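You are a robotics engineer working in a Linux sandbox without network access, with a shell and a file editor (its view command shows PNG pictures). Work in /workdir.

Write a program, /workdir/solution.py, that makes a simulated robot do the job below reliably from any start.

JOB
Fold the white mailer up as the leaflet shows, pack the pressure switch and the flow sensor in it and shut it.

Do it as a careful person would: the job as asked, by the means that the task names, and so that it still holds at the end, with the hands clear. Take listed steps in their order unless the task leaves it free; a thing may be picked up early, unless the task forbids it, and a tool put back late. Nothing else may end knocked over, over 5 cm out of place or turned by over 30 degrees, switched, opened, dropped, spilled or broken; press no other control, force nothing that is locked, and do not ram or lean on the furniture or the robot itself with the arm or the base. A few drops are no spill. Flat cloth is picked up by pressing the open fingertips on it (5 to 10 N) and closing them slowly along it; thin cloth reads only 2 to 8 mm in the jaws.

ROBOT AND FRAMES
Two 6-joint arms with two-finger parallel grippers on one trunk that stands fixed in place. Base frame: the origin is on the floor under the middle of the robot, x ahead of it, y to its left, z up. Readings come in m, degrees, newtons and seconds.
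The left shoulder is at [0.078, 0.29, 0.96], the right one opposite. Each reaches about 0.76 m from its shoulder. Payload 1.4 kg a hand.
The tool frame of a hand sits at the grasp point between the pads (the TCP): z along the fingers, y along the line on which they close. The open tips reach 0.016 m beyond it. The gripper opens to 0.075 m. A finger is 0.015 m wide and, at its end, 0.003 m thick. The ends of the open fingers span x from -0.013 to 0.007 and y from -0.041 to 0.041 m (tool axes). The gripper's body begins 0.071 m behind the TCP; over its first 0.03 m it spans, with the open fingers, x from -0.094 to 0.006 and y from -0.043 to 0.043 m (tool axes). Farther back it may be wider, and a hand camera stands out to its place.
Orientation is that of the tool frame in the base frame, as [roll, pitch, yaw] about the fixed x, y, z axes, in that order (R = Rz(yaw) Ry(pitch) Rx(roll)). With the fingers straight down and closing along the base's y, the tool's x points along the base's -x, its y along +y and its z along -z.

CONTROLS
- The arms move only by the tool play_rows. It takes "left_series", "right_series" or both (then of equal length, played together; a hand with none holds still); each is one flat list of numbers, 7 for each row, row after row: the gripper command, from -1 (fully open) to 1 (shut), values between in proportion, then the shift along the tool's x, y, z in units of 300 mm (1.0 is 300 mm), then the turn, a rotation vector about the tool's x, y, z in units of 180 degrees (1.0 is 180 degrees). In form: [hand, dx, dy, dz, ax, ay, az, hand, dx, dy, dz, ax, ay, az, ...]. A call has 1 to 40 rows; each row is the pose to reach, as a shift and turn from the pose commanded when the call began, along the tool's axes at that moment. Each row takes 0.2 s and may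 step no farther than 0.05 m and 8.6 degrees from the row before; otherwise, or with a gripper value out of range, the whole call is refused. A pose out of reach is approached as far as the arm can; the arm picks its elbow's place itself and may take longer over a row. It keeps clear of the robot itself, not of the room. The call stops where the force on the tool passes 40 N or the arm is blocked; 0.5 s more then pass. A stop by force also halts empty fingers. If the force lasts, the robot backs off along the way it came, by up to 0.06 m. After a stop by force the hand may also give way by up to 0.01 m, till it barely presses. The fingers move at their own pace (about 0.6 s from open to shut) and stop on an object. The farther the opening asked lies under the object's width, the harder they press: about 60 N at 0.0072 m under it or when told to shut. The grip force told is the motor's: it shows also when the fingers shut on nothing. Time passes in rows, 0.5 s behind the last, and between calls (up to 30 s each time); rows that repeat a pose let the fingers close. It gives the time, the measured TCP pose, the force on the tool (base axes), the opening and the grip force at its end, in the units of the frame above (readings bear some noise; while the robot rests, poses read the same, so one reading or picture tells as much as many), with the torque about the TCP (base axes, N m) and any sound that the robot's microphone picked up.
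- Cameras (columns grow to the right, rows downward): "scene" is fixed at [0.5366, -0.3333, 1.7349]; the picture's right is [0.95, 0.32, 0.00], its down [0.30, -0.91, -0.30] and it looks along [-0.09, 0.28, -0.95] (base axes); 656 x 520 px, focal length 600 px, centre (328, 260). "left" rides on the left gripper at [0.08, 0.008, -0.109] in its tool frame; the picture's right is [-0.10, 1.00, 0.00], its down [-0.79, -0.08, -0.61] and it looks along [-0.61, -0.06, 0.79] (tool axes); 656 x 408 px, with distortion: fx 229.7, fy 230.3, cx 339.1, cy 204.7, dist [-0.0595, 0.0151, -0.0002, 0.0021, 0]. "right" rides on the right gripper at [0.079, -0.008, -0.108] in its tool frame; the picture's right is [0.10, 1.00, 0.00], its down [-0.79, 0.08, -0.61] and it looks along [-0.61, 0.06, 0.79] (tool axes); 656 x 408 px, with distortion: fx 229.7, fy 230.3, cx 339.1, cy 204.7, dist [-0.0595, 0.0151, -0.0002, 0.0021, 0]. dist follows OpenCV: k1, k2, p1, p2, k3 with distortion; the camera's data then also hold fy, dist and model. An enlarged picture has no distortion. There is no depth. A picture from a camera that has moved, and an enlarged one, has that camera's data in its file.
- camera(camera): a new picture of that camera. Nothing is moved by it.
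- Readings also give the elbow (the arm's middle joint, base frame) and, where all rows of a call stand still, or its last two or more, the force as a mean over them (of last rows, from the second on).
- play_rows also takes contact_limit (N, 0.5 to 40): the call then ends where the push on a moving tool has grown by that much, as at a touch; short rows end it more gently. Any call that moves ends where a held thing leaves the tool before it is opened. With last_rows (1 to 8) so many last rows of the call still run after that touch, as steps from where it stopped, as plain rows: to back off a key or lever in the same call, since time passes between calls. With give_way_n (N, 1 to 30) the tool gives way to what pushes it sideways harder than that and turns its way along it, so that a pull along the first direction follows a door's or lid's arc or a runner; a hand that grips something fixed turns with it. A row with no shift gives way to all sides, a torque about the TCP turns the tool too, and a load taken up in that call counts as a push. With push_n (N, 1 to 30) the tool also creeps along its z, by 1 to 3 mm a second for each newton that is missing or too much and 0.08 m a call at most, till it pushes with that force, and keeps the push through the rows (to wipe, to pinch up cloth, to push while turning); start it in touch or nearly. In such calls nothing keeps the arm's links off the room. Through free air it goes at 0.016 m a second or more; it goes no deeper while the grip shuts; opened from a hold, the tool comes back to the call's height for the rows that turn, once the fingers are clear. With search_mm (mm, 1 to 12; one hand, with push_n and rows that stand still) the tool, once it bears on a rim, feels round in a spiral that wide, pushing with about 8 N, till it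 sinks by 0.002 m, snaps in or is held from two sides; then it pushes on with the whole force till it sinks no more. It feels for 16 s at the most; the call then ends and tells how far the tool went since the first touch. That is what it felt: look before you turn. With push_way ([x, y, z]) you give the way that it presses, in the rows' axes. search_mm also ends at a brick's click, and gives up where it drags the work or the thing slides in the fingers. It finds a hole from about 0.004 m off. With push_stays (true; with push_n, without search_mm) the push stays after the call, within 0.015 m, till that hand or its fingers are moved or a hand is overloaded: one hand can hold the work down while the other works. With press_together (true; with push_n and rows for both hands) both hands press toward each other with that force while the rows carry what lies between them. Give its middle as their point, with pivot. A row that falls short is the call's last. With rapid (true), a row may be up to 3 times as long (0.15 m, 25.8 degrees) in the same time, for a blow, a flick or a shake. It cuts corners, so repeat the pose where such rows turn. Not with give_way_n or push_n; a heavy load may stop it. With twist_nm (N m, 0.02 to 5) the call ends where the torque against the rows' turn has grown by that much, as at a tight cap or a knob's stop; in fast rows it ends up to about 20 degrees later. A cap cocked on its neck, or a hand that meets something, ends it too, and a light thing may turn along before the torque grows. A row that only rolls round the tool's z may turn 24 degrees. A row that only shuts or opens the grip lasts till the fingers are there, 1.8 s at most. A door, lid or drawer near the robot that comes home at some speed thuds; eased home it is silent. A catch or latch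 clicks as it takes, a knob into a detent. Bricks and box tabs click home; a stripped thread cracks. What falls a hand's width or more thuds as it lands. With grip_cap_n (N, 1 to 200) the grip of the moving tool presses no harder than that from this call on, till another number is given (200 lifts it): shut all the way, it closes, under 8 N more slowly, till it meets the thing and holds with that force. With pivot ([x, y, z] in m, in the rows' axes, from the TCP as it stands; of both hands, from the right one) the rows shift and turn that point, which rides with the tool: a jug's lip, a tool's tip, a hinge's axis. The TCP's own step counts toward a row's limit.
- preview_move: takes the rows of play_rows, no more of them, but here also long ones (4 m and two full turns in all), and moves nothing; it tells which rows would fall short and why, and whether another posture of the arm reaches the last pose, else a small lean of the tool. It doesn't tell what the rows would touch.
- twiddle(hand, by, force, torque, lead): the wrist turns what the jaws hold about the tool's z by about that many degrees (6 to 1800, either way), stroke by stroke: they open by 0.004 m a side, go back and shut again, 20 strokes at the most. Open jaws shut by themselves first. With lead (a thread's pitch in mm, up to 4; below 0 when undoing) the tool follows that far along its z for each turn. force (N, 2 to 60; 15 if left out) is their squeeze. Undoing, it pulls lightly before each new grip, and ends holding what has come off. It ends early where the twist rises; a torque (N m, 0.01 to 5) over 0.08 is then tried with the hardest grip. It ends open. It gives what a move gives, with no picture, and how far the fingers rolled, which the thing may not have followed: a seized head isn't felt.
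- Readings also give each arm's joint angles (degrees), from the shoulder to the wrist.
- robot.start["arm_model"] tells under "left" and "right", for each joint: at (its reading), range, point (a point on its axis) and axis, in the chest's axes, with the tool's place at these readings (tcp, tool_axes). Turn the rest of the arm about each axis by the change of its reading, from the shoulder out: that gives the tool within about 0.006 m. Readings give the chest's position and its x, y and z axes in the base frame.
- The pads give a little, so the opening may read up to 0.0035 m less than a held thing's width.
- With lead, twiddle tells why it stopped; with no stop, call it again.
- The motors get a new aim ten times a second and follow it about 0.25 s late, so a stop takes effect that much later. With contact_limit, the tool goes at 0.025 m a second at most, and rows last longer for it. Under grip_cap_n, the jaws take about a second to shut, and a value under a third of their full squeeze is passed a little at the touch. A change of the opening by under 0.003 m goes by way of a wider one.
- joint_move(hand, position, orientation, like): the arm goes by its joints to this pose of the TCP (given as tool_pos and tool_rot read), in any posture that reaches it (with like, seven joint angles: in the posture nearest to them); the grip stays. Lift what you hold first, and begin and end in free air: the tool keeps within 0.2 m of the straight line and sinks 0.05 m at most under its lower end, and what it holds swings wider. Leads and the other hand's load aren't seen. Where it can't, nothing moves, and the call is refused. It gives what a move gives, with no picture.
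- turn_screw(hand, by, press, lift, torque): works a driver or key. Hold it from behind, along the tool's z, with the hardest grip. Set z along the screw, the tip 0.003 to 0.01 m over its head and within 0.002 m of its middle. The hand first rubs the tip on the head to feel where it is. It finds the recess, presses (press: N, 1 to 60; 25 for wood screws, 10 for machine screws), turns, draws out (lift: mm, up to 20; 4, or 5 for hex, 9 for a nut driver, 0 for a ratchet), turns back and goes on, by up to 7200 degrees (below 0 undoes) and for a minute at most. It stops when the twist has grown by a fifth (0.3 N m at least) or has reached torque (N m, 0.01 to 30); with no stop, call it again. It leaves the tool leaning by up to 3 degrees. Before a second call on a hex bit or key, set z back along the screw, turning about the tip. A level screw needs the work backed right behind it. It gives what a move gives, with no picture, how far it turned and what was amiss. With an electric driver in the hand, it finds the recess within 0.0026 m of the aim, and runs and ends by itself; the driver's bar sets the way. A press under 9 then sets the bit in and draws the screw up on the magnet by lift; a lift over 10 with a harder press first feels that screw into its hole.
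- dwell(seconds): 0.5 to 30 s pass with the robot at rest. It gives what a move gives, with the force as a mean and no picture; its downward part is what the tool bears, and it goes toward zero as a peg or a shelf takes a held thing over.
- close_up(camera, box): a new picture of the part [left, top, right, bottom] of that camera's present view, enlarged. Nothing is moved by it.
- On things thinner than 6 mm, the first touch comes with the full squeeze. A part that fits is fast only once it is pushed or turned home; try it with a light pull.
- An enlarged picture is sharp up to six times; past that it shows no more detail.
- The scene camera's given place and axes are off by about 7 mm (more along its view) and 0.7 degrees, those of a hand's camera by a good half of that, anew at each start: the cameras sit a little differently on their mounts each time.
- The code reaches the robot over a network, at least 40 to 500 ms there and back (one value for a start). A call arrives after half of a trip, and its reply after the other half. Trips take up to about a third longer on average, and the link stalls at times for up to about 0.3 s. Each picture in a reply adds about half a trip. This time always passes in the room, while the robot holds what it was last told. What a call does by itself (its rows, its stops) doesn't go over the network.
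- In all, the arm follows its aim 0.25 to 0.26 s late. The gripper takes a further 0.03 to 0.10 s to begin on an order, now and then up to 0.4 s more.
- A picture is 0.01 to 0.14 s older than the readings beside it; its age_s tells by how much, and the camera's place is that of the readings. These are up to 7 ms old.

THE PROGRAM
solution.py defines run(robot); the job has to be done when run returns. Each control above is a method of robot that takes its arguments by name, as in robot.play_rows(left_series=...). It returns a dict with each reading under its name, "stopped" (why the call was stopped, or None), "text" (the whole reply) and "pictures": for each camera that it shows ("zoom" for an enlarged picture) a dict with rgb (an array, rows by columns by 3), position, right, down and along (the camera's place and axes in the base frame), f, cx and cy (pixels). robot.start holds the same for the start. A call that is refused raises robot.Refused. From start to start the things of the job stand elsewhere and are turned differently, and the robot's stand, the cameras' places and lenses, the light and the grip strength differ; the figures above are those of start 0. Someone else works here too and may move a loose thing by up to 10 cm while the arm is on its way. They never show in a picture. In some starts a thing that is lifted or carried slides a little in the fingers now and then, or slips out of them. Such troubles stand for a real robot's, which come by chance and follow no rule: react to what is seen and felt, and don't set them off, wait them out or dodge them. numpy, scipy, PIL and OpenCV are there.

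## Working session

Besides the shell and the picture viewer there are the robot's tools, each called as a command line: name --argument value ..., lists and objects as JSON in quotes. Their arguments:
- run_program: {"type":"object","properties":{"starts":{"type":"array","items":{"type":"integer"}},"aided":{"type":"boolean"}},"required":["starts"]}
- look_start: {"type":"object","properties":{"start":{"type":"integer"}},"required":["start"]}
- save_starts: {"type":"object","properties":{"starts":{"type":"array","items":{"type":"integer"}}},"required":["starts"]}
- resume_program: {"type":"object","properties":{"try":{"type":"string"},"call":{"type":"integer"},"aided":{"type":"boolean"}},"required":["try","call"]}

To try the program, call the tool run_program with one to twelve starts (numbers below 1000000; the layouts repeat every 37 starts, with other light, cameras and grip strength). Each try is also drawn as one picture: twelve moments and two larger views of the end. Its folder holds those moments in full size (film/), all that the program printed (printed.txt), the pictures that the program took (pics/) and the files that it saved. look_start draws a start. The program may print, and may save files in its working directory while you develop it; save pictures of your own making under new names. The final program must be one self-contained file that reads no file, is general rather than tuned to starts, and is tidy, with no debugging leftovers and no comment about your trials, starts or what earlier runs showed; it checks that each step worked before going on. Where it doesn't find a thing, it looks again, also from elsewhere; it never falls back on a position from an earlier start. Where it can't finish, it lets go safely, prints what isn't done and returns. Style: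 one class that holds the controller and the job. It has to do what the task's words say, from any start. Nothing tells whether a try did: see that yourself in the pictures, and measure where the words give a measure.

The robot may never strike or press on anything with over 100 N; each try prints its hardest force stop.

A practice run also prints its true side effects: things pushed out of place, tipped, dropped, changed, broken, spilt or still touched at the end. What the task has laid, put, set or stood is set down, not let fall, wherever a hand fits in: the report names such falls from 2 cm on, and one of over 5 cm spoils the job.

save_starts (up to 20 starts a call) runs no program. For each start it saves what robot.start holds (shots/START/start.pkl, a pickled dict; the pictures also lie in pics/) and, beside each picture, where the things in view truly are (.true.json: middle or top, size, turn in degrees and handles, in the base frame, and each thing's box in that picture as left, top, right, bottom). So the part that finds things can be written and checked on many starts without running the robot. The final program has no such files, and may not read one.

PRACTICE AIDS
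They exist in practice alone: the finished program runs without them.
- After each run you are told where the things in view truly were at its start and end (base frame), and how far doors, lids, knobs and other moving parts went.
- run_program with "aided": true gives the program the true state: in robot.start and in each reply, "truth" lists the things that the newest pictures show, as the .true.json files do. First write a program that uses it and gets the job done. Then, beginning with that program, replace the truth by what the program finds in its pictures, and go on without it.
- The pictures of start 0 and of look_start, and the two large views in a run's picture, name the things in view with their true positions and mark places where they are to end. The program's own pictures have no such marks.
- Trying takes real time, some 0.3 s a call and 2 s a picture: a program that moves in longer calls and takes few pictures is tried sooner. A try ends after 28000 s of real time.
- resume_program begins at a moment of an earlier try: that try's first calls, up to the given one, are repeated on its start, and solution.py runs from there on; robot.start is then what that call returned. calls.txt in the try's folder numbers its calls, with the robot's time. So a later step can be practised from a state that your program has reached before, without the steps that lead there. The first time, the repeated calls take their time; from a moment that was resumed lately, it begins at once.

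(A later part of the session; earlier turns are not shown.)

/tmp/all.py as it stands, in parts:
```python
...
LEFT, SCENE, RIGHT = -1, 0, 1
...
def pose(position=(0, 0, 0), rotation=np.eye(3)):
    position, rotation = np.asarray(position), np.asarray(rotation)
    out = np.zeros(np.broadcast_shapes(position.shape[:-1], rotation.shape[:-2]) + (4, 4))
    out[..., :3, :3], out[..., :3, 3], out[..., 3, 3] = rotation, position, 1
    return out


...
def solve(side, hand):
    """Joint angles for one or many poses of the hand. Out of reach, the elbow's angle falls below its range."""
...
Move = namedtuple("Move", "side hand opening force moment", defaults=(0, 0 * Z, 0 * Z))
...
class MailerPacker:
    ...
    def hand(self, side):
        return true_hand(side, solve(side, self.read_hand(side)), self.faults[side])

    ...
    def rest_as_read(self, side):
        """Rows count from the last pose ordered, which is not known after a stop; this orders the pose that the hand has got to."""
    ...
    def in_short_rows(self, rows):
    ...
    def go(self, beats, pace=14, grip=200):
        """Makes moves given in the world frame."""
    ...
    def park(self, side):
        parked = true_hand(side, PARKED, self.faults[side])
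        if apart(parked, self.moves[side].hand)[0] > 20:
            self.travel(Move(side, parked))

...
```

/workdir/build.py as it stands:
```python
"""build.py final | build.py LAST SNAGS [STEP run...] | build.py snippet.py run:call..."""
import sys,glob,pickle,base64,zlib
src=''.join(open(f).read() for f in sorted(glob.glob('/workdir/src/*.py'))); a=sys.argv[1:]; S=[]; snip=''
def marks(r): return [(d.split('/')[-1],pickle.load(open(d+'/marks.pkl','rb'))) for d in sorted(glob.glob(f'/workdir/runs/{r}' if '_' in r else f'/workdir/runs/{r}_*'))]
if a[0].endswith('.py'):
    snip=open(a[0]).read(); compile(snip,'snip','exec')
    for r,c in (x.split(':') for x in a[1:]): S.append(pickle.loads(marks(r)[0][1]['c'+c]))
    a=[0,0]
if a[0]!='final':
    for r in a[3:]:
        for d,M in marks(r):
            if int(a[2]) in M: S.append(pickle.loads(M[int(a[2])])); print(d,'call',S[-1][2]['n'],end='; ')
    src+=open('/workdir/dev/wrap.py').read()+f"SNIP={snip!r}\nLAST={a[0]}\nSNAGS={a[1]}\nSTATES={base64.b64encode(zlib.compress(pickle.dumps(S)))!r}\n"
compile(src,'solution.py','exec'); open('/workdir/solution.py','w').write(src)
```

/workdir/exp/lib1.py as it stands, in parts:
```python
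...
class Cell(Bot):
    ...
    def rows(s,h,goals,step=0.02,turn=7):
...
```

```bash
cd /workdir && cat src/g_job.py
```

```text
    # ------------------------------------------------------------ getting the mailer in hand and in place

    def approach(self, act, **doubts):
        """Travels to an act's first move and looks from there, till the mailer is found where it was thought to be."""
        for _ in range(3):
            self.travel(placed(self.frame, act[0]))
            if self.look(act[0].side, **doubts) < 14:
                return
            require(self.fits_here(act) > -0.4, "the mailer has been moved")
        raise Snag("the mailer does not stay in its place")

    def slide(self, goal):
        """Slides the flat blank by one stroke toward a goal."""
        detours = self.place + self.chance.random((400, 1)) * (goal - self.place) + self.chance.normal(size=(400, 3)) * (45, 45, 15)
        corners, lack = route(self.place, goal, lambda places: self.mailer_room(frames_at(places), self.shape), 25, np.array([6, 6, 2]), detours)
        way = next((corner for corner in corners[1:] if norm((corner - self.place) * (1, 1, 3)) > 20), goal) - self.place
        way /= max(1, abs(way[2]) / 55, norm(way[:2]) / 220)
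        spots = [spot for spot in SPOTS if spot[1] < 50 or self.shape.get("back", 0) < 12]
        pairs = [pair for pair in itertools.permutations(spots, 2) if 150 < norm(pair[0] - pair[1]) < 260]
        for end in self.place + np.outer((1, 0.5, 0.25), way):
            act = min((sliding(self.place, end, pair) for pair in pairs), key=lambda act: self.leeway(act, end[None])[2][0])
            if self.leeway(act, end[None])[1][0] > 0.3:
                break
        else:
            raise Snag("there is no room to slide the blank")
        self.gather(act[1])
        if self.look(*HANDS) < 14:
            self.perform(act, end, feel=True)
            self.look(*HANDS, doubt=14)

    def slide_for(self, act):
        """Slides the flat blank till there is room for an act."""
        for attempt in range(9):
            goal, leeway = self.station(act)
            if self.fits_here(act) > min(leeway - 0.15, 1) - 0.1 * attempt:
                return
            self.slide(goal)
        raise Snag("the blank could not be slid to where there is room")

    def take(self, side, hold):
        """Pinches the card, and then lets the other hand go."""
        if not self.holders:
            self.park(-side)
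        self.approach(taking(hold(side, self.shape)))
        self.holders.add(side)
        self.perform(taking(hold(side, self.shape)))
        require(0.8 < self.opening(side) < 11, "the jaws missed the card")
        self.leave(-side)

    def leave(self, side):
        if side in self.holders:
            self.holders.remove(side)
            self.perform(leaving(self.hold(side)))

    def take_any(self):
        leeways = {(side, hold): self.fits_here(taking(hold(side, self.shape))) for side, hold in self.holds()}
        require(max(leeways.values(), default=-1) > -0.6, "the mailer lies where no hand can take it")
        self.take(*max(leeways, key=leeways.get))

    def carry_for(self, act, **terms):
        """The holding hand takes the mailer to where there is most room for an act."""
        (side,) = self.holders
        goal, leeway = self.station(carrying(self.hold(side)) + taking(self.hold(side)) + act, **terms)
        require(leeway > -0.4, "there is no room to work")
        self.park(-side)
        self.perform(carrying(self.hold(side)), goal)
        require(self.opening(side) > 0.8, "the mailer has slipped out of the jaws")

    def bring(self, act):
        if self.fits_here([{}, self.hold(*self.holders)] + act) < 1.2:
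            self.carry_for(act)

    def get_hold(self, side, hold):
        """Gets the mailer into a hand; if it is out of that hand's reach, the other one brings it."""
        def act(side, hold):
            return taking(hold(side, self.shape))

        if side in self.holders and apart(self.hold(side).hand, hold(side, self.shape).hand)[0] < 25:
            return
        if not self.holders and self.fits_here(act(side, hold)) < 0.3:
            self.take_any()
        if -side in self.holders:
            self.bring(act(side, hold) + leaving(self.hold(-side)))
        elif self.fits_here(act(side, hold)) < 0.3:
            self.bring(act(side, hold))
        self.leave(side)
        self.take(side, hold)

    def holds(self):
        """The holds that the mailer offers as it is."""
        def offered(side):
            return {lid_hold: self.angle("back") > 30 and self.angle(("wing", side)) < 20,
                    front_hold: self.angle("front") > 55 and self.angle("lid") < 15,
                    wall_hold: self.angle(("inner", side)) > 80}

        return [(side, hold) for side in HANDS for hold, there in offered(side).items() if there]

    # ------------------------------------------------------------ the job

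    def get_under_front(self):
        """Pries the front wall off the bench and gets a finger of the right hand under it."""
        self.slide_for(FIRST_FOLDS)
        self.gather((PRY_DOWN[0], UNDER_FRONT[0]))
        self.approach(FIRST_FOLDS[1:])
        self.travel(placed(self.frame, UNDER_FRONT[0]))
        self.perform(PRY_DOWN + UNDER_FRONT[:2], feel=True)
        self.perform(PRY_UP, grip=14)
        lifted = self.opening(LEFT) > 52 or self.angle("front") > 7
        if lifted:
            self.perform(UNDER_FRONT[2:], grip=14)
        self.perform(PRY_OFF)
        require(lifted, "the finger slipped off the front wall's edge")

    def fold_front(self):
        """On the way, the back wall gets its first crease: it is pinned down while the floor is raised."""
        if self.angle("front") > 62 and self.angle("back") > 22:
            return
        self.get_under_front()
        if self.angle("back") > 22:
            self.begin(PIN_FLOOR, feel=True)
        else:
            self.begin(PIN_BACK + RAISE_FLOOR, feel=True)
            self.perform(PIN_BACK[-3:0:-1] + LAY_FLOOR, feel=True)
        self.look(RIGHT, unsure=["back"])
        require(self.angle("back") > 22, "the back wall did not come up")
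        self.perform(RAISE_FRONT + OFF_FRONT + PIN_FLOOR[-3::-1])
        self.look(*HANDS, unsure=["front"])
        require(self.angle("front") > 58, "the front wall does not stand")

    def fold_back(self):
        self.get_hold(LEFT, ear_hold)
        self.park(RIGHT)
        act = raising_back(self.shape["back"])
        self.perform(act, self.station(act + leaving(act[-2]) + taking(lid_hold(LEFT, act[-1])))[0])
        self.leave(LEFT)
        self.look(LEFT, doubt=12, unsure=["back"])
        require(self.shape["back"] > 55, "the back wall does not stand")

    def steady(self, side, act, back):
        """Holds the mailer by its lid where there is room for the other hand's act."""
        self.get_hold(side, lid_hold)
        self.bring(standing_back(side, back) + act)
        self.perform(standing_back(side, back))
        self.approach(act)

    def fold_ears(self, side):
        back_ear, front_ear = ("back ear", side), ("front ear", side)
        self.steady(-side, folding_back_ear(side, {"back": 80}) + folding_front_ear(side, self.shape), 80)
        self.perform(folding_back_ear(side, self.shape))
        self.look(side, doubt=8, unsure=[back_ear])
        self.perform(folding_front_ear(side, self.shape))
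        self.look(side, unsure=[back_ear, front_ear])
        require(self.angle(back_ear) > 50 and self.angle(front_ear) > 70, "an ear does not stay in")

    def crease_side(self, side):
        self.steady(-side, creasing_side(side, steadying(-side, 80)), 80)
        self.perform(creasing_side(side, self.hold(-side)))
        self.look(side, unsure=[("outer", side)])
        require(self.shape["outer", side] > 30, "the side wall did not come up")

    def square_up(self, side):
        """Gets both ears of a side into that hand's jaws, with the front and back walls upright."""
        def turning():
            return taking(slant_front_hold(-side, self.shape)) + squaring_front(-side, self.shape["front"])

        self.steady(-side, gathering_ears(side) + pinching_ears(side, self.pinch_at) + [backed(steadying(-side, 87), 75, 32)] + turning(), 84)
        self.perform(gathering_ears(side))
        self.look(side)
        self.perform(pinching_ears(side, self.pinch_at))
        self.check_pinch(1.55 < self.opening(side) < 5, 3, "the jaws missed the ears")
        self.holders.add(side)
        self.perform([self.hold(side)] * 2, grip=4)
        self.leave(-side)
        self.approach(turning(), unsure=["front"])
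        self.perform(turning())
        self.perform(easing_walls(self.hold(side)), grip=5)
        self.perform([self.hold(side)] * 3)
        self.perform(leaving(slant_front_hold(-side, self.shape)))
        self.look(-side, unsure=["front", "back"])
        self.check_pinch(self.angle("back") > 82, 3, "the back wall does not stay upright")
        self.check_pinch(self.angle("front") > 82, -3, "the front wall does not stay upright")

    def check_pinch(self, condition, remedy, trouble):
        """If an ear is not held, the next pinch is shifted toward it."""
        if not condition:
            self.pinch_at = np.clip(self.pinch_at + remedy, 0, 12)
            raise Snag(trouble)

    def lock_side(self, side):
        self.bring(standing_side(side) + rolling(side) + clamping(side))
        self.perform([led(self.hold(-side), press=8)])
        self.approach(standing_side(side))
        clicks = self.clicks
        self.perform(standing_side(side) + rolling(side))
        for press, grip in itertools.product((21, 25, 28), (200, 12, 7.5, 4)):
            if self.clicks == clicks:
                self.perform(clamping(side) * (grip == 200) + locking(side, press), grip=grip)
        self.perform(locking(side, 0), grip=12)
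        self.perform(off_side(side) + [{("outer", side): 90, ("top", side): 80, ("inner", side): 100}])
        require(self.clicks > clicks, "the tab did not click home")

    def first_side(self):
        self.square_up(LEFT)
        self.lock_side(RIGHT)

    def second_side(self):
        self.get_hold(RIGHT, wall_hold)
        self.lock_side(LEFT)

    def on_tray(self, point):
        tray = self.things[TRAY]
        return (2 * np.abs(carry(inv(tray.frame), point)) < tray.size)[:2].all()

    def spot(self, item, camera, reach):
        """Seeks an item with a camera, within reach of where it was last seen; notes where it is and tells whether it was found."""
        near = self.things.get(item, self.things[TRAY]).frame[:3, 3] * (1, 1, 0)
        roughly = find_block(self.shot(camera).view, item, near, reach)
        for guess in ([roughly.frame[:3, 3] * (1, 1, 0)] if roughly else []) + [near]:
            block = find_block(self.shot(camera, guess + CORNERS * (75, 75, 25)).view, item, guess, 70, 4.0 * self.on_tray(guess))
            if block:
                self.things[item] = block
                return True
        return False

    def seek(self, item):
        """Finds an item with the scene camera or else, from a few places, with the hands' cameras."""
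        if self.spot(item, SCENE, 500) or self.spot(item, RIGHT, 100):
            return
        for side in HANDS:
            self.leave(side)
        self.park_both()
        if self.spot(item, SCENE, 500):
            return
        last = self.things.get(item, self.things[TRAY]).frame[:3, 3]
        for side, target in itertools.product((RIGHT, LEFT), (last, (last + self.frame[:3, 3]) / 2, self.frame[:3, 3])):
            with contextlib.suppress(Snag):
                self.travel(self.vantage(side, target))
            found = self.spot(item, side, 500) or self.spot(item, SCENE, 500)
            self.park(side)
            if found:
                return
        raise Snag(f"the {item} was not found")

    def best_grasp(self, item, mind_mailer=True):
        """The handiest grasp of an item where it lies, or None."""
        leeway = self.hand_leeway(self.things[item].frame @ GRASPS.hand, 55, item, mind_mailer)
        best = np.argmin(GRASPS.awkward + 30 * np.maximum(0.7 - leeway, 0) ** 2 + 99 * (leeway < 0))
        return Grasp(*(column[best] for column in GRASPS)) if leeway[best] >= 0 else None

    def grasp_for(self, item):
        grasp = self.best_grasp(item)
        require(grasp, f"the {item} cannot be grasped where it lies")
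        return grasp

    def way_nearer(self, item):
        """The moves that draw an item toward the right shoulder, and toward the tray's middle if it lies on the tray."""
        block, tray = self.things[item], self.things[TRAY]
        start = carry(block.frame, block.size[2] * Z)
        inward = leaning(outward(RIGHT, start), -90)
        way = (tray.frame[:3, 3] - start) * (1, 1, 0) + 22 * inward if self.on_tray(start) else 45 * inward
        return drawing(start, start + way)

    def is_far(self, item):
        """Whether an item is awkward to grasp for lying far off, and has a free way to come nearer."""
        grasp, moves = self.best_grasp(item, False), self.way_nearer(item)
        start, goal = (norm(move.hand[:2, 3] - (SHOULDER_X, -SHOULDER_Y)) for move in (moves[0], moves[-1]))
        free = all(norm(block.frame[:2, 3] - moves[-1].hand[:2, 3]) > 60 for name, block in self.things.items() if name in ITEMS and name != item)
        return start > max(620, goal + 20) and (not grasp or (grasp.awkward > 3.2 and free))

    def clear_way(self, items):
        """Puts the mailer where it can be packed and is out of the way of the hand that fetches the items."""
        grasps = {item: self.best_grasp(item, False) for item in items}
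        fetching = [picking(self.things[item].frame @ grasp.hand, JAWS)[:3] if grasp else self.way_nearer(item) for item, grasp in grasps.items()]
        balls = hull(RIGHT, solve(RIGHT, np.array([move.hand for act in fetching for move in act])), JAWS)
        arm, radii = cKDTree(balls.reshape(-1, 3)), np.r_[np.tile(np.maximum(BALL_RADII, 25), len(balls)), 0]

        def room(places):
            distance, nearest = arm.query(carry(frames_at(places), outline_points(self.shape, 45)), distance_upper_bound=110)
            return (distance - radii[nearest]).min(1)

        act = [{}] + [beat for u in BAYS for beat in stowing(u)]
        if room(self.place[None])[0] < (45 if self.holders else 20) or self.fits_here(act) < 0.6:
            if not self.holders:
                self.take_any()
            self.carry_for(act, places=STATIONS[::3][room(STATIONS[::3]) > 55], together=False)
        for side in HANDS:
            self.leave(side)
        self.park(LEFT)

    def pick(self, item):
        """Makes sure from close by that an item is still in its place, and lifts it."""
        if self.is_far(item):
            self.travel(self.way_nearer(item)[0])
            self.go(self.way_nearer(item))
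            self.park(RIGHT)
            self.seek(item)
        block = self.things[item]
        self.travel(picking(block.frame @ self.grasp_for(item).hand, JAWS)[0])
        require(self.spot(item, RIGHT, 130), f"the {item} is gone from its place")
        along, across, _ = carry(inv(block.frame), self.things[item].frame[:3, 3])
        require(np.hypot(along, across) < 22, f"the {item} has been moved")
        self.things[item] = block._replace(frame=block.frame @ pose((0.2 * along, 0.8 * across, 0)))
        grasp = self.grasp_for(item)
        self.last_pick = picking(self.things[item].frame @ grasp.hand, grasp.opening)
        self.travel(self.last_pick[0])
        self.go(self.last_pick[:-1])
        if self.opening(RIGHT) > block.size[1] + 2.5:
            self.go(self.last_pick[2:3] * 3 + self.last_pick[1::-1])
            raise Snag(f"the {item} sat askew in the jaws")
        self.go(self.last_pick[-1:])
        require(self.laden(RIGHT), f"the jaws missed the {item}")
        del self.things[item]
        return grasp

    def note_if_packed(self, item):
        """An item that was just seen counts as packed if it lies in the mailer, clear of the lid's flaps and of the other bay."""
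        block = self.things[item]
        u, v, _ = carry(inv(self.frame) @ block.frame, CORNERS * block.size).T
        if np.abs(u).max() < 60 and -44 < v.min() and v.max() < 54 and (self.packed or min(u.max(), -u.min()) < 8):
            self.packed[item] = u.mean()
            del self.things[item]

    def pack_next(self):
        """Packs the nearer of the items that are not in the mailer yet."""
        count, items = len(self.packed), [item for item in ITEMS if item not in self.packed]
        self.park(LEFT)
        for item in items:
            self.seek(item)
            self.note_if_packed(item)
        if len(self.packed) > count or not items:
            return
        self.clear_way(items)
        item = min(items, key=lambda item: norm(self.things[item].frame[:2, 3] - (SHOULDER_X, -SHOULDER_Y)))
        bay = next((np.clip(u - 54 * np.sign(u), -36, 36) for u in self.packed.values()), BAYS[0])
        act = stowing(bay, self.pick(item), self.opening(RIGHT))
        self.approach(act)
        require(self.laden(RIGHT), f"the {item} has slipped out of the jaws")
        self.perform(act[:2])
        self.perform(act[2:], grip=7)
        self.things[item] = Block(self.frame @ lying(bay, 0, 90), BLOCKS[item], 0)
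        self.seek(item)
        self.note_if_packed(item)
        require(item in self.packed, f"the {item} does not lie well in the mailer")

    def fold_tuck(self):
        self.get_hold(LEFT, lid_hold)
        self.bring(swinging_tuck(self.shape))
        self.approach(swinging_tuck(self.shape))
        self.perform(swinging_tuck(self.shape))
        self.look(RIGHT, unsure=["tuck"])
        require(self.angle("tuck") > 35, "the tuck did not fold over")

    def fold_wing(self, side, then):
        """Folds a wing flat on the lid and keeps hold of both."""
        def act():
            holds = [self.hold(holder) for holder in self.holders]
            return swinging_wing(side, self.shape, holds) * (self.angle(("wing", side)) < 38) + flattening_wing(side, self.shape, holds)

        if not self.holders and self.fits_here(act()) < 0.3:
            self.take_any()
            self.carry_for(act(), together=False)
            self.leave(*self.holders)
            self.park_both()
        if self.holders:
            self.bring(act() + then)
        self.approach(act())
        self.perform(act())
        self.holders.add(side)
        require(3.5 < self.opening(side) < 10, "the wing did not fold over")

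    def fold_wings(self):
        """Ends with the lid half down, its right wing inside the box and its left wing in the left hand."""
        if self.angle(("wing", RIGHT)) < 75:
            self.get_hold(LEFT, lid_hold)
        self.fold_wing(RIGHT, [backed(self.hold(side), 75, 32) for side in self.holders])
        self.leave(LEFT)
        self.fold_wing(LEFT, tilting_lid(self.shape) + off_wing(RIGHT, {**self.shape, "lid": 44}))
        self.perform(tilting_lid(self.shape))
        self.holders.remove(RIGHT)
        self.perform(off_wing(RIGHT, self.shape))

    def shut_lid(self):
        def acts():
            hold, lowered = self.hold(LEFT), {**self.shape, "lid": 68}
            return folding_tuck(hold, self.shape), lowering_lid(hold, self.shape), shutting(led(hold, refold("lid", self.shape, lid=68)), lowered)

        self.fold_wings()
        self.bring(sum(acts(), []))
        self.approach(sum(acts(), []))
        for act in acts():
            self.perform(act)
        self.holders.remove(LEFT)
        self.inspect(["lid"])
        require(self.angle("lid") > 85, "the lid does not stay shut")

    def steps(self):
        """Each step's words, its method, and the creases that may stand anyhow if it is broken off."""
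        walls = ["front", "back"]
        steps = [("find the mailer", self.survey, None),
                 ("make room", lambda: self.slide_for(FIRST_FOLDS), []),
                 ("fold the front wall up", self.fold_front, walls),
                 ("fold the back wall up", self.fold_back, walls)]
        for side in (RIGHT, LEFT):
            ears = [("front ear", side), ("back ear", side)]
            steps += [(f"fold the {HANDS[side]} ears in", partial(self.fold_ears, side), walls + ears),
                      (f"raise the {HANDS[side]} wall", partial(self.crease_side, side), walls + ears + [("outer", side)])]
        return steps + [("roll and lock the right wall", self.first_side, walls),
                        ("roll and lock the left wall", self.second_side, []),
                        ("pack the first item", self.pack_next, []),
                        ("pack the second item", self.pack_next, []),
                        ("fold the tuck over", self.fold_tuck, ["tuck"]),
                        ("fold the wings in and shut the lid", self.shut_lid, ["lid", "tuck", ("wing", LEFT), ("wing", RIGHT)])]

    def let_go(self):
        """Puts a held item back where it was taken, and draws both hands out of the mailer."""
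        if self.laden(RIGHT) and self.last_pick:
            self.go([Move(RIGHT, pose(max(0, 90 - self.hand(RIGHT)[2, 3]) * Z) @ self.hand(RIGHT))])
            self.travel(self.last_pick[-1])
            self.go(self.last_pick[-1:1:-2] + self.last_pick[2:3] * 2 + self.last_pick[1::-1])
        card = cKDTree(card_points(self.shape))
        for side in sorted(HANDS, key=self.holders.__contains__):
            if card.query(self.hand(side)[:3, 3])[0] < 45:
                move = Move(side, self.hand(side), min(self.opening(side) + 18, JAWS) * (self.opening(side) > 0.8))
                for away in (backed(move, 70, move.opening), led(move, pose(60 * Z))):
                    with contextlib.suppress(Snag):
                        self.go([move, move, away])
                        break
        self.holders.clear()

    def inspect(self, unsure):
        """Looks at the mailer afresh with all three cameras, the hands well clear of it."""
        self.park_both()
        views = []
        for side in HANDS:
            with contextlib.suppress(Snag):
                self.travel(self.vantage(side, carry(self.frame, (0, 20, 40))))
                views.append(self.shot(side).view)
            self.park(side)
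        self.make_out(views + [self.shot(SCENE, card_points(self.shape)).view], 20, unsure)

    def do_job(self):
        steps = self.steps()
        for number, (words, step, creases) in enumerate(steps):
            for attempt in range(5):
                try:
                    if attempt and creases is not None:
                        self.let_go()
                        self.inspect(creases)
                    step()
                    break
                except Snag as snag:
                    print(f"Trying to {words}: {snag}.")
            else:
                with contextlib.suppress(Snag):
                    self.let_go()
                    self.park_both()
                print("Not done: " + "; ".join(step[0] for step in steps[number:]) + ".")
                return
        print("The mailer is folded, packed and shut.")


def run(robot):
    MailerPacker(robot).do_job()
```

```bash
cd /workdir && cat src/a_geo.py
```

```text
"""Folds the white mailer, packs the pressure switch and the flow sensor in it and shuts it.

Lengths are in mm and angles in degrees. The world frame is the robot's base frame raised to the bench top.
The mailer's frame lies on the bench under the middle of its floor: u to its right, v toward its lid, z up.
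"""
import contextlib
import itertools
import re
from collections import namedtuple
from functools import partial

import cv2
import numpy as np
from scipy.ndimage import gaussian_filter1d, map_coordinates
from scipy.optimize import least_squares
from scipy.spatial import ConvexHull, cKDTree
from scipy.spatial.transform import Rotation

inv, norm = np.linalg.inv, np.linalg.norm
X, Y, Z = np.eye(3)
LEFT, SCENE, RIGHT = -1, 0, 1
HANDS = {LEFT: "left", RIGHT: "right"}
CAMERAS = {**HANDS, SCENE: "scene"}


# ---------------------------------------------------------------- poses

def cos(degrees):
    return np.cos(np.radians(degrees))


def sin(degrees):
    return np.sin(np.radians(degrees))


def atan(y, x):
    return np.degrees(np.arctan2(y, x))


def wrap(degrees):
    return (degrees + 180) % 360 - 180


def unit(v):
    v = np.asarray(v, float)
    return v / np.maximum(norm(v, axis=-1, keepdims=True), 1e-12)


def pose(position=(0, 0, 0), rotation=np.eye(3)):
    position, rotation = np.asarray(position), np.asarray(rotation)
    out = np.zeros(np.broadcast_shapes(position.shape[:-1], rotation.shape[:-2]) + (4, 4))
    out[..., :3, :3], out[..., :3, 3], out[..., 3, 3] = rotation, position, 1
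    return out


def turn(axis, degrees, about=(0, 0, 0)):
    """The motion that turns round an axis through a point; degrees may be an array."""
    a, b, c = axis
    cross = np.array([[0, -c, b], [c, 0, -a], [-b, a, 0]])
    degrees = np.asarray(degrees, float)[..., None, None]
    rotation = np.eye(3) + sin(degrees) * cross + (1 - cos(degrees)) * (cross @ cross)
    return pose(about - rotation @ about, rotation)


def lying(x, y, yaw):
    return pose((x, y, 0)) @ turn(Z, yaw)


def yaw_of(frame):
    return atan(frame[1, 0], frame[0, 0])


def nudge(six):
    """A small motion from three shifts and a rotation vector."""
    return pose(six[:3], Rotation.from_rotvec(six[3:6], degrees=True).as_matrix())


def carry(frame, points):
    """Points given in a frame (or in each of a stack of frames), in the frame's parent."""
    points = np.asarray(points, float)
    if points.ndim == 1:
        return frame[..., :3, :3] @ points + frame[..., :3, 3]
    return points @ np.swapaxes(frame[..., :3, :3], -1, -2) + frame[..., None, :3, 3]


def aim(tip, along, camera_side):
    """The hand's pose with its fingertips at a point, its fingers along a direction and its camera to one side."""
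    z = unit(along)
    x = unit(camera_side - z * (z @ camera_side))
    return pose(tip, np.column_stack([x, np.cross(z, x), z]))


def leaning(heading, lean):
    """The direction that leans from straight down toward a heading."""
    return np.array([cos(heading) * sin(lean), sin(heading) * sin(lean), -cos(lean)])


def apart(a, b):
    """Distance and angle between poses."""
    trace = (a[..., :3, :3] * b[..., :3, :3]).sum((-1, -2))
    return norm(a[..., :3, 3] - b[..., :3, 3], axis=-1), np.degrees(np.arccos(np.clip((trace - 1) / 2, -1, 1)))


def between(a, b, shares):
    shares = np.asarray(shares)[:, None]
    twist = Rotation.from_matrix(a[:3, :3].T @ b[:3, :3]).as_rotvec()
    return pose(a[:3, 3] + shares * (b[:3, 3] - a[:3, 3]), a[:3, :3] @ Rotation.from_rotvec(shares * twist).as_matrix())


# ---------------------------------------------------------------- the arms
# A hand's pose is that of its tool frame moved out to the fingertips.

BENCH = 740.0
TIP = 16.0
JAWS = 75.0
SHOULDER_X, SHOULDER_Y, SHOULDER_Z = 60.0, 300.0, 960.0 - BENCH
UPPER_ARM, FOREARM, FOREARM_RISE, WRIST, PALM, PALM_OFFSET = 264.0, 245.0, 60.0, 74.0, 166.3 + TIP, 43.9
JOINT_RANGE = np.array([[-148, 173], [-88, 118], [2, 175], [-88, 88], [2, 178], [-118, 118]], float)
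JOINT_ZERO = np.array([0, 0, 90, 0, 90, 0], float)
JOINT_STIFFNESS = np.array([330, 330, 330, 15, 16, 11]) * 1e3 * np.pi / 180
PARKED = np.array([-25, -15, 125, 60, 90, 0], float)


def chain(side, joints):
    """The hand's pose, and a point and the direction of each joint's axis, for one or many sets of joint angles."""
    top = SHOULDER_Z + UPPER_ARM + FOREARM_RISE
    points = np.array([[0, 0, SHOULDER_Z], [20, 0, SHOULDER_Z], [20, 0, SHOULDER_Z + UPPER_ARM], [20 + FOREARM, 0, top],
                       [20 + FOREARM + WRIST, 0, top], [55 + FOREARM + WRIST, 0, top]]) + (SHOULDER_X, -side * SHOULDER_Y, 0)
    axes = np.array([side * Z, Y, Y, Y, -side * Z, side * X])
    link, moved_points, moved_axes = np.eye(4), [], []
    for point, axis, angle in zip(points, axes, np.moveaxis(joints - JOINT_ZERO, -1, 0)):
        link = link @ turn(axis, angle, point)
        moved_points.append(carry(link, point))
        moved_axes.append(link[..., :3, :3] @ axis)
    hand = link @ pose(points[4] + (PALM, 0, -PALM_OFFSET), np.column_stack([-Z, Y, X]))
    return hand, np.stack(moved_points, -2), np.stack(moved_axes, -2)


def solve(side, hand):
    """Joint angles for one or many poses of the hand. Out of reach, the elbow's angle falls below its range."""
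    wrist = carry(hand, (-PALM_OFFSET, 0, -PALM)) - (SHOULDER_X, -side * SHOULDER_Y, SHOULDER_Z)
    pan = atan(wrist[..., 1], wrist[..., 0])
    local = turn(Z, -pan) @ hand
    pitch = atan(-local[..., 2, 2], local[..., 0, 2])
    swing = np.degrees(np.arcsin(np.clip(local[..., 1, 2], -1, 1)))
    roll = atan(local[..., 1, 0], local[..., 1, 1])
    out = norm(wrist[..., :2], axis=-1) - 20 - WRIST * cos(pitch)
    up = wrist[..., 2] + WRIST * sin(pitch)
    lower = np.hypot(FOREARM, FOREARM_RISE)
    stretch = (out ** 2 + up ** 2 - UPPER_ARM ** 2 - lower ** 2) / (2 * UPPER_ARM * lower)
    bend = np.degrees(np.arccos(np.clip(stretch, -1, 1)))
    shoulder = atan(out, up) - atan(lower * sin(bend), UPPER_ARM + lower * cos(bend))
    elbow = bend + atan(FOREARM_RISE, FOREARM)
    return np.stack([side * pan, shoulder, np.where(stretch < 1, elbow, 100 * (1 - stretch)),
                     wrap(pitch - shoulder - elbow + 90), 90 - side * swing, side * roll], -1)


# What the readings don't tell of an arm: six joint offsets, its camera's seat (shift, turn) and its shoulder's shift.
# Of the scene camera: its seat.
ARM_SPREAD = np.array([.4, .5, .5, 3.5, 3.5, 3.5, 3, 3, 8, .3, .3, .3, 9, 9, 10])
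FAULT_SPREAD = {LEFT: ARM_SPREAD, RIGHT: ARM_SPREAD, SCENE: np.array([7, 7, 15, .6, .6, .6])}
SHOULDER_PITCH = 1.2


def sag(side, joints):
    """How far the joints stand beyond their readings under the weight of the wrist and the hand."""
    hand, points, axes = chain(side, joints)
    masses = np.stack([points[..., 4, :], points[..., 5, :], carry(hand, (-44, 0, -111))], -2)
    levers = np.einsum("m,...jmi->...ji", (0.47, 0.4, 0.7), masses[..., None, :, :] - points[..., None, :])
    moments = (np.cross(levers, -9.81e-3 * Z) * axes).sum(-1)
    return moments * (0, 0, 0, 0.48, 1.25, 0) + (0, SHOULDER_PITCH, 0, 0, 0, 0)


def shoulder_seat(faults):
    return pose(faults[12:]) @ turn(Y, -SHOULDER_PITCH, (SHOULDER_X, 0, SHOULDER_Z - 41))


def true_hand(side, joints, faults):
    """Where the hand is when its joints read so."""
    return shoulder_seat(faults) @ chain(side, joints + faults[:6] + sag(side, joints))[0]


def true_joints(side, hand, faults):
    """What the joints read when the hand is there."""
    joints = solve(side, inv(shoulder_seat(faults)) @ hand) - faults[:6]
    return joints - sag(side, joints - sag(side, joints))


def strain(side, joints, pushes):
    """How far the soft joints must be led on for the fingertips to exert these forces and moments (N, N mm)."""
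    hand, points, axes = chain(side, joints)
    levers = np.concatenate([np.cross(axes, hand[..., None, :3, 3] - points), axes], -1)
    return (levers @ pushes[..., None])[..., 0] / JOINT_STIFFNESS


def beads(a, b, radius, count):
    return np.column_stack([np.linspace(a, b, count), np.full(count, radius)])


FINGER_BALLS = np.vstack([[(0, 0, -5, 7), (-4, 0, -16, 10), (-6, 0, -29, 12), (-8, 3, -45, 15), (-10, 9, -62, 17), (-10, 13, -78, 17)],
                          beads((-20, 0, -36), (-84, 4, -74), 12, 5), beads((-32, 6, -66), (-58, 6, -78), 16, 2)])
PALM_BALLS = np.vstack([beads((x, -33, -95), (x, 33, -95), 12, 5) for x in (-86, -65, -44, -24, -4)]
                       + [beads((-44, 0, -126), (-44, 0, -186), 30, 4), beads((-20, 0, -142), (70, 0, -142), 8, 7),
                          [(86, 0, -138, 20)]])
FINGERS = 2 * len(FINGER_BALLS)
BALL_RADII = np.r_[FINGER_BALLS[:, 3], FINGER_BALLS[:, 3], PALM_BALLS[:, 3], [30] * 6, [35] * 10, [40] * 4]
SHY_RADII = np.r_[BALL_RADII[:-20], [40] * 20]  # The robot keeps its wrists farther from each other than from the room.


def hull(side, joints, opening=0):
    """Middles of the balls (of BALL_RADII) that stand for an arm's bulk; the fingers come first."""
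    hand, points, axes = chain(side, joints)
    shoulder, elbow, wrist, swivel = (points[..., i, :] for i in (1, 2, 3, 4))
    motor, across = -side * axes[..., 4, :], axes[..., 3, :]
    rods = ((swivel + 30 * motor, swivel + 75 * motor, 3), (swivel + 50 * motor, wrist, 3),
            (wrist - 15 * across, wrist + 15 * across, 2), (wrist, elbow, 8), ((shoulder + elbow) / 2, elbow, 4))
    finger = FINGER_BALLS[:, :3] + np.asarray(opening)[..., None, None] / 2 * Y
    return np.concatenate([carry(hand, part) for part in (finger, finger * (1, -1, 1), PALM_BALLS[:, :3])]
                          + [np.linspace(a, b, n, axis=-2) for a, b, n in rods], -2)


def joint_room(joints):
    """Degrees left to the nearest end of each joint's range. Of a nearly straight elbow, each mm of reach that is left counts as 0.7 degrees."""
    room = np.minimum(joints - JOINT_RANGE[:, 0], JOINT_RANGE[:, 1] - joints) - (0, 0, 10, 0, 10, 0)
    bend = joints[..., 2] - atan(FOREARM_RISE, FOREARM)
    room[..., 2] = np.minimum(room[..., 2], np.where(bend > 0, 0.7 * (UPPER_ARM + FOREARM) * (1 - cos(bend / 2)), bend / 3))
    return room


# ---------------------------------------------------------------- the mailer
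# A shape is a dict: where the floor lies (the keys of PLACE) and each panel's angle at its crease. What is left out is 0.

Panel = namedtuple("Panel", "parent hinge axis outline")
CARD = 3.0


def cut_panels():
    """The blank as it lies flat. Panels that come in pairs are named (kind, side)."""
    def both(half):
        return half + [(-u, v) for u, v in half[::-1] if u]

    ear = [(80, 54.7), (123, 54.7), (126.8, 58.8), (126.8, 88.6), (102, 103.2), (80, 104.8)]
    cut = {"floor": (None, (0, 0), X, both([(83.3, -51.5), (83.3, 51.5)])),
           "front": ("floor", (0, -51.5), -X, both([(0, -95.6), (5.5, -97), (9.3, -101), (10.9, -106.6), (80, -106.6), (80, -51.5)])),
           "back": ("floor", (0, 51.5), X, both([(80, 51.5), (80, 106.6)])),
           "lid": ("back", (0, 106.6), X, both([(72.1, 106.6), (72.1, 206.1)])),
           "tuck": ("lid", (0, 206.1), X, both([(67, 206.1), (67, 235), (65.5, 242.3), (61.3, 248.5), (55, 252.7), (48, 254.2)]))}
    for side in HANDS:
        pairs = {"front ear": ("front", [(u, -v) for u, v in ear[::-1]]),
                 "back ear": ("back", ear),
                 "outer": ("floor", [(83.3, -51.5), (88, -53.1), (138.4, -53.1), (138.4, 53.1), (88, 53.1), (83.3, 51.5)]),
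                 "top": (("outer", side), [(138.4, -49), (145.1, -48.7), (145.1, 48.7), (138.4, 49)]),
                 "inner": (("top", side), [(145.1, -48.7), (197.3, -45.8), (197.3, -9.8), (200.3, -7.8), (200.3, 7.8),
                                           (197.3, 9.8), (197.3, 45.8), (145.1, 48.7)]),
                 "wing": ("lid", [(72.1, 108.8), (79, 110), (87, 114), (95, 120.5), (103, 129.5), (110, 139.5),
                                  (117.3, 151.3), (117.3, 183.3), (72.1, 199)])}
        for kind, (parent, outline) in pairs.items():
            cut[kind, side] = (parent, (side * outline[0][0], 0), -side * Y, [(side * u, v) for u, v in outline][::side])
    return {name: Panel(parent, np.r_[hinge, CARD / 2], axis, np.column_stack([outline, np.full(len(outline), CARD / 2)]))
            for name, (parent, hinge, axis, outline) in cut.items()}


PANELS = cut_panels()
NAMES = list(PANELS)
PLACE = ("x", "y", "yaw", "z", "tip", "roll")


def folded(name, shape):
    """The motion that takes a panel from the flat blank to where the creases' angles put it."""
    panel = PANELS[name]
    if panel.parent is None:
        return np.eye(4)
    return folded(panel.parent, shape) @ turn(panel.axis, shape.get(name, 0), panel.hinge)


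def floor_frame(shape):
    x, y, yaw, z, tip, roll = (shape.get(key, 0) for key in PLACE)
    return pose(z * Z) @ lying(x, y, yaw) @ turn(X, tip, PANELS["back"].hinge) @ turn(Y, roll)


def panel_frames(shape):
    frames = {"floor": floor_frame(shape)}
    for name in NAMES[1:]:
        parent, hinge, axis, _ = PANELS[name]
        frames[name] = frames[parent] @ turn(axis, shape[name], hinge) if shape.get(name) else frames[parent]
    return np.array(list(frames.values()))


def on_panels(frames, panels, points, is_point=1):
    """Points (or directions) of the flat blank, each moved with the panel of that number."""
    return np.einsum("nij,nj->ni", frames[panels, :3, :3], points) + is_point * frames[panels, :3, 3]


def panel_chart():
    chart = np.full((2400, 2400), -1, np.int16)
    for number, panel in enumerate(PANELS.values()):
        cv2.fillPoly(chart, [np.round(panel.outline[:, 1::-1] * 4 + 1200).astype(np.int32)], number)
    return chart


PANEL_CHART = panel_chart()


def panel_at(points):
    """The number of the panel at points of the flat blank, or -1."""
    cells = np.clip(points[..., :2] * 4 + 1200.5, 0, 2399).astype(int)
    return PANEL_CHART[cells[..., 0], cells[..., 1]]


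def rim_samples(step=5.0):
    """Points along all cuts and creases: place, outward direction, panel, and the panel beyond the crease or -1."""
    samples = []
    for number, panel in enumerate(PANELS.values()):
        for a, b in zip(panel.outline, np.roll(panel.outline, -1, 0)):
            count, outward = int(round(norm(b - a) / step)), np.cross(unit(b - a), Z)
            for point in a + np.outer(np.arange(count) + 0.5, b - a) / count:
                beyond = panel_at(point + 0.6 * outward)
                if beyond < number:
                    samples.append((point, outward, number, beyond))
    return [np.array(column) for column in zip(*samples)]


RIM, RIM_OUTWARD, RIM_PANEL, RIM_BEYOND = rim_samples()
SHEET = np.array([p for p in itertools.product(np.arange(-196, 200, 8.), np.arange(-104, 254, 8.), [CARD / 2])
                  if panel_at(np.array(p)) >= 0])


def card_points(shape):
    """Points all over the mailer."""
    return on_panels(panel_frames(shape), np.r_[RIM_PANEL, panel_at(SHEET)], np.vstack([RIM, SHEET]))


def outline_points(shape, spacing):
    """Some points along the mailer's cuts and creases, in its own frame."""
    points = on_panels(panel_frames({**shape, "x": 0, "y": 0, "yaw": 0}), RIM_PANEL, RIM)
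    return points[np.unique(np.round(points / spacing), axis=0, return_index=True)[1]]
```

```bash
cd /workdir && cat dev/wrap.py; cat o.sh b.sh; cat runs/116_*/out.txt; tail -8 runs/116_*/calls.txt | cut -c1-400
```

```text
# ---- development wrapper
import pickle,base64,zlib,sys,time,traceback
def run(robot):
    out=open('out.txt','w'); say=lambda *a:print(*a,file=out,flush=True)
    TRUE={'front':'front wall','back':'back wall','lid':'lid','tuck':'tuck flap'}
    for s,n in HANDS.items(): TRUE.update({('front ear',s):n+' front ear',('back ear',s):n+' back ear',('outer',s):n+' outer wall',('top',s):n+' wall top',('inner',s):n+' inner wall',('wing',s):n+' lid wing'})
    short=lambda k:k if isinstance(k,str) else {'front ear':'fe','back ear':'be','outer':'out','inner':'in'}.get(k[0],k[0])+'LR'[k[1]>0]
    D=dict(n=0,ang={},said={},W=None,box=None,items={}); marks={}; looks=[]; states=pickle.loads(zlib.decompress(base64.b64decode(STATES)))
    class Spy:
        Refused=robot.Refused; start=robot.start
        def __getattr__(s,name):
            def call(**k):
                r=getattr(robot,name)(**k); D['n']+=1; th={t['name']:t for t in r.get('truth') or []}
                D['ang'].update({k:th['white mailer '+n]['now'] for k,n in TRUE.items() if 'white mailer '+n in th})
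                if th: D['fresh']={k for k,n in TRUE.items() if 'white mailer '+n in th}
                if 'white mailer' in th: D['box']=th['white mailer']
                D['items'].update({k:th[k] for k in ITEMS if k in th})
                for k in ITEMS:
                    if k in th:
                        c=np.array(th[k]['centre'])*1e3; o=D.setdefault('was',{}).setdefault(k,c)
                        if norm(c-o)>5 and max(c[2],o[2])<765: say('   MOVED',D['n'],k[:4],(c-o).round())
                        if norm(c-o)>5: D['was'][k]=c
                for k in r:
                    if ('reach' in k and 'every' not in k) or 'heard' in k or (k=='stopped' and r[k]): say('   !',D['n'],k[:12],str(r[k])[:60])
                return r
            return call
    p=MailerPacker(Spy()); first=0
    if states:
        key=lambda r:np.r_[r['left_tool_pos'],r['right_tool_pos'],r['time_s']/100]
        first,st,D,scene=min(states,key=lambda s:norm(key(s[1]['reading'])-key(robot.start))); st.pop('reading')
        p.__dict__.update(st); p.moves={k:Move(*v) for k,v in p.moves.items()}; p.things={k:Block(*v) for k,v in p.things.items()}; p.last_pick=p.last_pick and [Move(*m) for m in p.last_pick]
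        Spy.start={'pictures':{'scene':dict(scene,rgb=np.zeros((520,656,3),'u1'))}}
    def truebox():
        m=D['box']
        if m is None: return None
        B=lying(m['centre'][0]*1e3,m['centre'][1]*1e3,m['yaw'])
        if D['W'] is None: D['W']=p.frame@inv(B)
        return D['W']@B
    def status(sides=()):
        t=''; B=truebox(); f=sys._getframe(2)
        while f.f_code.co_name in('perform','begin','look','travel','park','<listcomp>','w'): f=f.f_back
        for s in sides:
            e=carry(inv(p.frame),p.hand(s)[:3,3]); c=carry(inv(p.frame),p.moves[s].hand[:3,3]); t+=' %s(%.0f %.0f %.0f)%+.0f%+.0f%+.0f o%.1f F%.0f'%('LR'[s>0],*c,*(e-c),p.opening(s),norm(p.reading[HANDS[s]+'_ft_force']))+(' ^%.1f'%p.lift[s])*bool(p.lift[s])
        if B is not None:
            E=inv(p.frame)@B; k=(round(E[0,3]),round(E[1,3]),round(yaw_of(E)),round(D['box']['tilt']))
            if k!=D.get('k'): t+=' box%s'%(k,)
            D['k']=k
        for k,v in D['ang'].items():
            if abs(v-D['said'].get(k,0))>=2: t+=f' {short(k)}={v:.0f}'; D['said'][k]=v
        t+=''.join(f' {k}?' for k in ('front','back') if k not in D.get('fresh',[k]))
        return f"{D['n']} {f.f_code.co_name}:"+t
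    def spy(name,after):
        real=getattr(p,name)
        def w(*a,**k):
            r=real(*a,**k); after(r,*a,**k); mark(None); return r
        setattr(p,name,w)
    spy('perform',lambda r,act,*a,**k:say(status(sorted({m.side for b in act if not isinstance(b,(dict,float)) for m in moves_of(b)}))))
    spy('station',lambda r,*a,**k:say('   station %.0f,%.0f,%.0f %.1f from %.0f,%.0f,%.0f'%(*r[0],r[1],*p.place)))
    spy('calibrate',lambda r,shots:(len(shots)%8==1 or not r) and say('   cal' if r else '   REJECTED',len(shots),*[p.faults[s][[3,4,5,14]].round(1) for s in HANDS]))
    real=p.make_out; realfit=fit; last={}
    def spyfit(*a):
        last['s']=realfit(*a); last['n']=last.get('n',0)+1; return last['s']
    globals()['fit']=spyfit
    def w(views,doubt,unsure):
        L=dict(n=D['n'],views=[(cv2.imencode('.png',v.rgb)[1],)+tuple(v)[2:] for v in views],before=dict(p.shape),doubt=doubt,unsure=unsure); looks.append(L); last['n']=0
        try: return real(views,doubt,unsure)
        finally:
            B=truebox(); L['after']=dict(p.shape)
            if B is not None: L['true']=dict(D['ang'],x=B[0,3],y=B[1,3],yaw=yaw_of(B))
            t=status()
            if 'slide' not in t or last['n']>2: say(t,'LOOK %.2f/%.0f%s'%(last['s'].agreement,last['s'].count,'*'*(last['n']>2)),*[f"{short(k)}~{p.shape.get(k,0):.0f}"+(f"({D['ang'][k]:.0f})" if k in D.get('fresh',()) else '') for k in NAMES if k[0] not in('top','inner') and not ('ear' in k[0] and p.shape.get(('inner',k[1]),0)>70) and abs(p.shape.get(k,0)-D['ang'].get(k,L['before'].get(k,0)))>3.5])
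    spy('look',lambda *a,**k:0)
    p.make_out=w; p.say=say; p.D=D
    steps=p.steps()
    def mark(i):
        st={k:v for k,v in p.__dict__.items() if not callable(v) and k not in('robot','D')}
        st.update(reading={k:v for k,v in p.reading.items() if k not in('pictures','truth')},moves={k:tuple(v) for k,v in p.moves.items()},things={k:tuple(v) for k,v in p.things.items()},last_pick=p.last_pick and [tuple(m) for m in p.last_pick])
        b=pickle.dumps((i or 0,st,D,{k:v for k,v in Spy.start['pictures']['scene'].items() if k!='rgb'}))
        if i is None: marks[f"c{D['n']}"]=b
        else: marks.setdefault(i,b)
    snags=[]
    def wrapped(i,words,step,c):
        def w():
            mark(i); say(f"== {i} {words} t={p.reading['time_s']:.0f} cpu={time.process_time():.0f}")
            try: step()
            except Snag as e:
                say(status(HANDS),'SNAG',str(e)[:70],[f.name for f in traceback.extract_tb(e.__traceback__) if f.name not in('w','require')]); snags.append(e)
                if len(snags)>SNAGS: raise SystemExit
                raise
            mark(i+1)
        return words,w,c
    p.steps=lambda:[wrapped(i,*s) for i,s in enumerate(steps)][first:LAST+1]
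    try: exec(SNIP,{**globals(),'p':p,'say':say}) if SNIP else p.do_job()
    except Snag as e: say(status(HANDS),'SNAG',e)
    except SystemExit: pass
    except Exception: say(traceback.format_exc()[-500:])
    finally: say(f"== end t={p.reading['time_s']:.0f} cpu={time.process_time():.0f}"); pickle.dump(marks,open('marks.pkl','wb')); pickle.dump(looks,open('looks.pkl','wb'))
for r in "$@"; do for f in /workdir/runs/${r}*/out.txt; do echo "#" $(basename $(dirname $f)); grep -v "  cal" $f; done; done
# brief: snags, stops and the last lines of each try of a run
for f in /workdir/runs/${1}*/out.txt; do echo "#" $(basename $(dirname $f)) $(grep -c SNAG $f) snags, last $(grep '^== [0-9]' $f | tail -1 | cut -c3-24) $(tail -1 $f); grep -B${2:-1} 'SNAG\|Error' $f | grep -v '^--' | cut -c1-230; grep '   ! ' $f | grep -v click | cut -c4-80 | head -4; done
   MOVED 42 pres [-58.  24.   0.]
rest 228.8 [6.4, 83.3, 0.0, 29.1, 27.7, 57.4, -46.3] [0. 0. 0.] time_s: 228.8;left_tool_pos: [0.2416, 0.3843, 0.9431];left_tool_rot: [-180.0, 9.9, -155.1];left_ft_f
lift 230.1 [6.4, 81.1, 0.0, 26.6, 32.6, 57.3, -46.3] [0. 0. 1.] time_s: 230.1;left_tool_pos: [0.2416, 0.3843, 0.9431];left_tool_rot: [-180.0, 9.9, -155.1];left_ft_f
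   ! 44 stopped stopped in row 16 (right hand): the force on the tool passed
stopped in row 16 (right hand): the force on the tool passed its limit at 155 N (the readings are from after the stop); the commanded pose is now the measured one
park 236.4 [-28.0, -17.4, 0.0, 141.5, 30.2, 90.1, -11.9] [0. 0. 0.] time_s: 236.4;left_tool_pos: [0.2418, 0.3845, 0.9431];left_tool_rot: [-180.0, 10.0, -155.1];left_ft_
== end t=236 cpu=0
148 222.0 s close_up
149 223.7 s play_rows
150 227.8 s play_rows
151 228.8 s joint_move
152 230.1 s play_rows
153 234.1 s play_rows
154 235.5 s joint_move
155 236.4 s joint_move
```

```bash
cd /workdir && cat > x.py <<'EOF'
p.rest_as_read(RIGHT); p.moves[RIGHT]=Move(RIGHT,p.hand(RIGHT))
def rep(n): say(n,p.reading['time_s'],np.delete(p.reading['right_joint angles'],2),solve(RIGHT,p.orders[RIGHT]).round(1),p.reading['right_ft_force'],p.reading['stopped'])
rep('rest')
h=p.moves[RIGHT].hand
p.go([Move(RIGHT,pose(30*Z)@h)]); rep('lift')
real=p.play
def slow(rows,grip):
    say(len(rows),'rows')
    for r in rows: say('  plan',solve(RIGHT,r[RIGHT][0]).round(1))
    for k in range(0,len(rows),2):
        real(p.in_short_rows(rows[k:k+2]),grip); rep(k+2)
p.play=slow
try: p.park(RIGHT)
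except Snag as e: say(e)
rep('park')
EOF
python3 build.py x.py 113_start20:41
```

```text
(no output)
```

resume_program --try "113_start20" --call 150 --aided true

```text
start 20: the program ran to its end; ended at 235 s after 6 calls; force stops 0; side effects: flow sensor on the floor; flow sensor was dropped, not set down; flow sensor was let fall 92 cm into its place; picture: runs/117_start20/film.png
truly, at the start (base frame, m): white mailer middle [0.482, 0.092, 0.741], turned -17.0 degrees; pressure switch middle [0.738, -0.186, 0.754], turned 65.0 degrees; white mailer inside top [0.483, 0.096, 0.743], turned -17.0 degrees; flow sensor middle [0.66, -0.141, 0.754], turned 55.0 degrees; white mailer front wall middle [0.459, 0.017, 0.741], turned to 0.0 degrees (shut 90.0, open 0.0); white mailer left front ear middle [0.361, 0.048, 0.741], turned to -0.0 degrees (shut 90.0, open 0.0); white mailer right front ear middle [0.557, -0.012, 0.741], turned to -0.0 degrees (shut 90.0, open 0.0); white mailer left lid wing middle [0.439, 0.269, 0.741], turned to 0.0 degrees (shut 90.0, open 0.0); white mailer left outer wall middle [0.375, 0.124, 0.741], turned to -0.0 degrees (shut 90.0, open 0.0); white mailer left wall top middle [0.346, 0.133, 0.741], turned to -0.0 degrees (shut 90.0, open 0.0); white mailer tuck flap middle [0.549, 0.312, 0.741], turned to -0.0 degrees (shut 90.0, open 0.0); white mailer left inner wall middle [0.317, 0.142, 0.741], turned to -0.0 degrees (shut 90.0, open 0.0); white mailer right outer wall middle [0.588, 0.06, 0.741], turned to -0.0 degrees (shut 90.0, open 0.0); white mailer left back ear middle [0.406, 0.196, 0.741], turned to 0.0 degrees (shut 90.0, open 0.0); mailer leaflet middle [0.704, 0.463, 0.873], turned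 -58.0 degrees; white mailer lid middle [0.527, 0.242, 0.741], turned to -0.0 degrees (shut 90.0, open 0.0)
truly, at the end (base frame, m): white mailer middle [0.482, 0.092, 0.741], turned -17.0 degrees; pressure switch middle [0.68, -0.162, 0.754], turned 68.0 degrees; white mailer inside top [0.483, 0.096, 0.743], turned -17.0 degrees; calibration tray middle [0.698, -0.165, 0.746], turned 61.0 degrees; white mailer left lid wing middle [0.439, 0.269, 0.741], turned to 0.0 degrees (shut 90.0, open 0.0); white mailer right front ear middle [0.557, -0.012, 0.741], turned to -0.0 degrees (shut 90.0, open 0.0); white mailer left back ear middle [0.406, 0.196, 0.741], turned to 0.0 degrees (shut 90.0, open 0.0); white mailer left inner wall middle [0.317, 0.142, 0.741], turned to -0.0 degrees (shut 90.0, open 0.0); white mailer left wall top middle [0.346, 0.133, 0.741], turned to -0.0 degrees (shut 90.0, open 0.0); white mailer right inner wall middle [0.646, 0.042, 0.741], turned to -0.0 degrees (shut 90.0, open 0.0); white mailer left outer wall middle [0.375, 0.124, 0.741], turned to -0.0 degrees (shut 90.0, open 0.0); white mailer right wall top middle [0.617, 0.051, 0.741], turned to -0.0 degrees (shut 90.0, open 0.0); white mailer right outer wall middle [0.588, 0.06, 0.741], turned to -0.0 degrees (shut 90.0, open 0.0); white mailer front wall middle [0.459, 0.017, 0.741], turned to 0.0 degrees (shut 90.0, open 0.0); white mailer tuck flap middle [0.549, 0.312, 0.741], turned to -0.0 degrees (shut 90.0, open 0.0); white mailer lid middle [0.527, 0.242, 0.741], turned to -0.0 degrees (shut 90.0, open 0.0)
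truly, parts that move: white mailer front wall turns from 90 (shut) to 0 (open) degrees: 0 at the start, 0 to 0 on the way, 0 at the end; white mailer left front ear turns from 90 (shut) to 0 (open) degrees: -0 at the start, -0 to -0 on the way, -0 at the end; white mailer right front ear turns from 90 (shut) to 0 (open) degrees: -0 at the start, -0 to -0 on the way, -0 at the end; white mailer left lid wing turns from 90 (shut) to 0 (open) degrees: 0 at the start, 0 to 0 on the way, 0 at the end; white mailer left outer wall turns from 90 (shut) to 0 (open) degrees: -0 at the start, -0 to -0 on the way, -0 at the end; white mailer left wall top turns from 90 (shut) to 0 (open) degrees: -0 at the start, -0 to -0 on the way, -0 at the end; white mailer tuck flap turns from 90 (shut) to 0 (open) degrees: -0 at the start, -0 to -0 on the way, -0 at the end; white mailer left inner wall turns from 90 (shut) to 0 (open) degrees: -0 at the start, -0 to -0 on the way, -0 at the end
```

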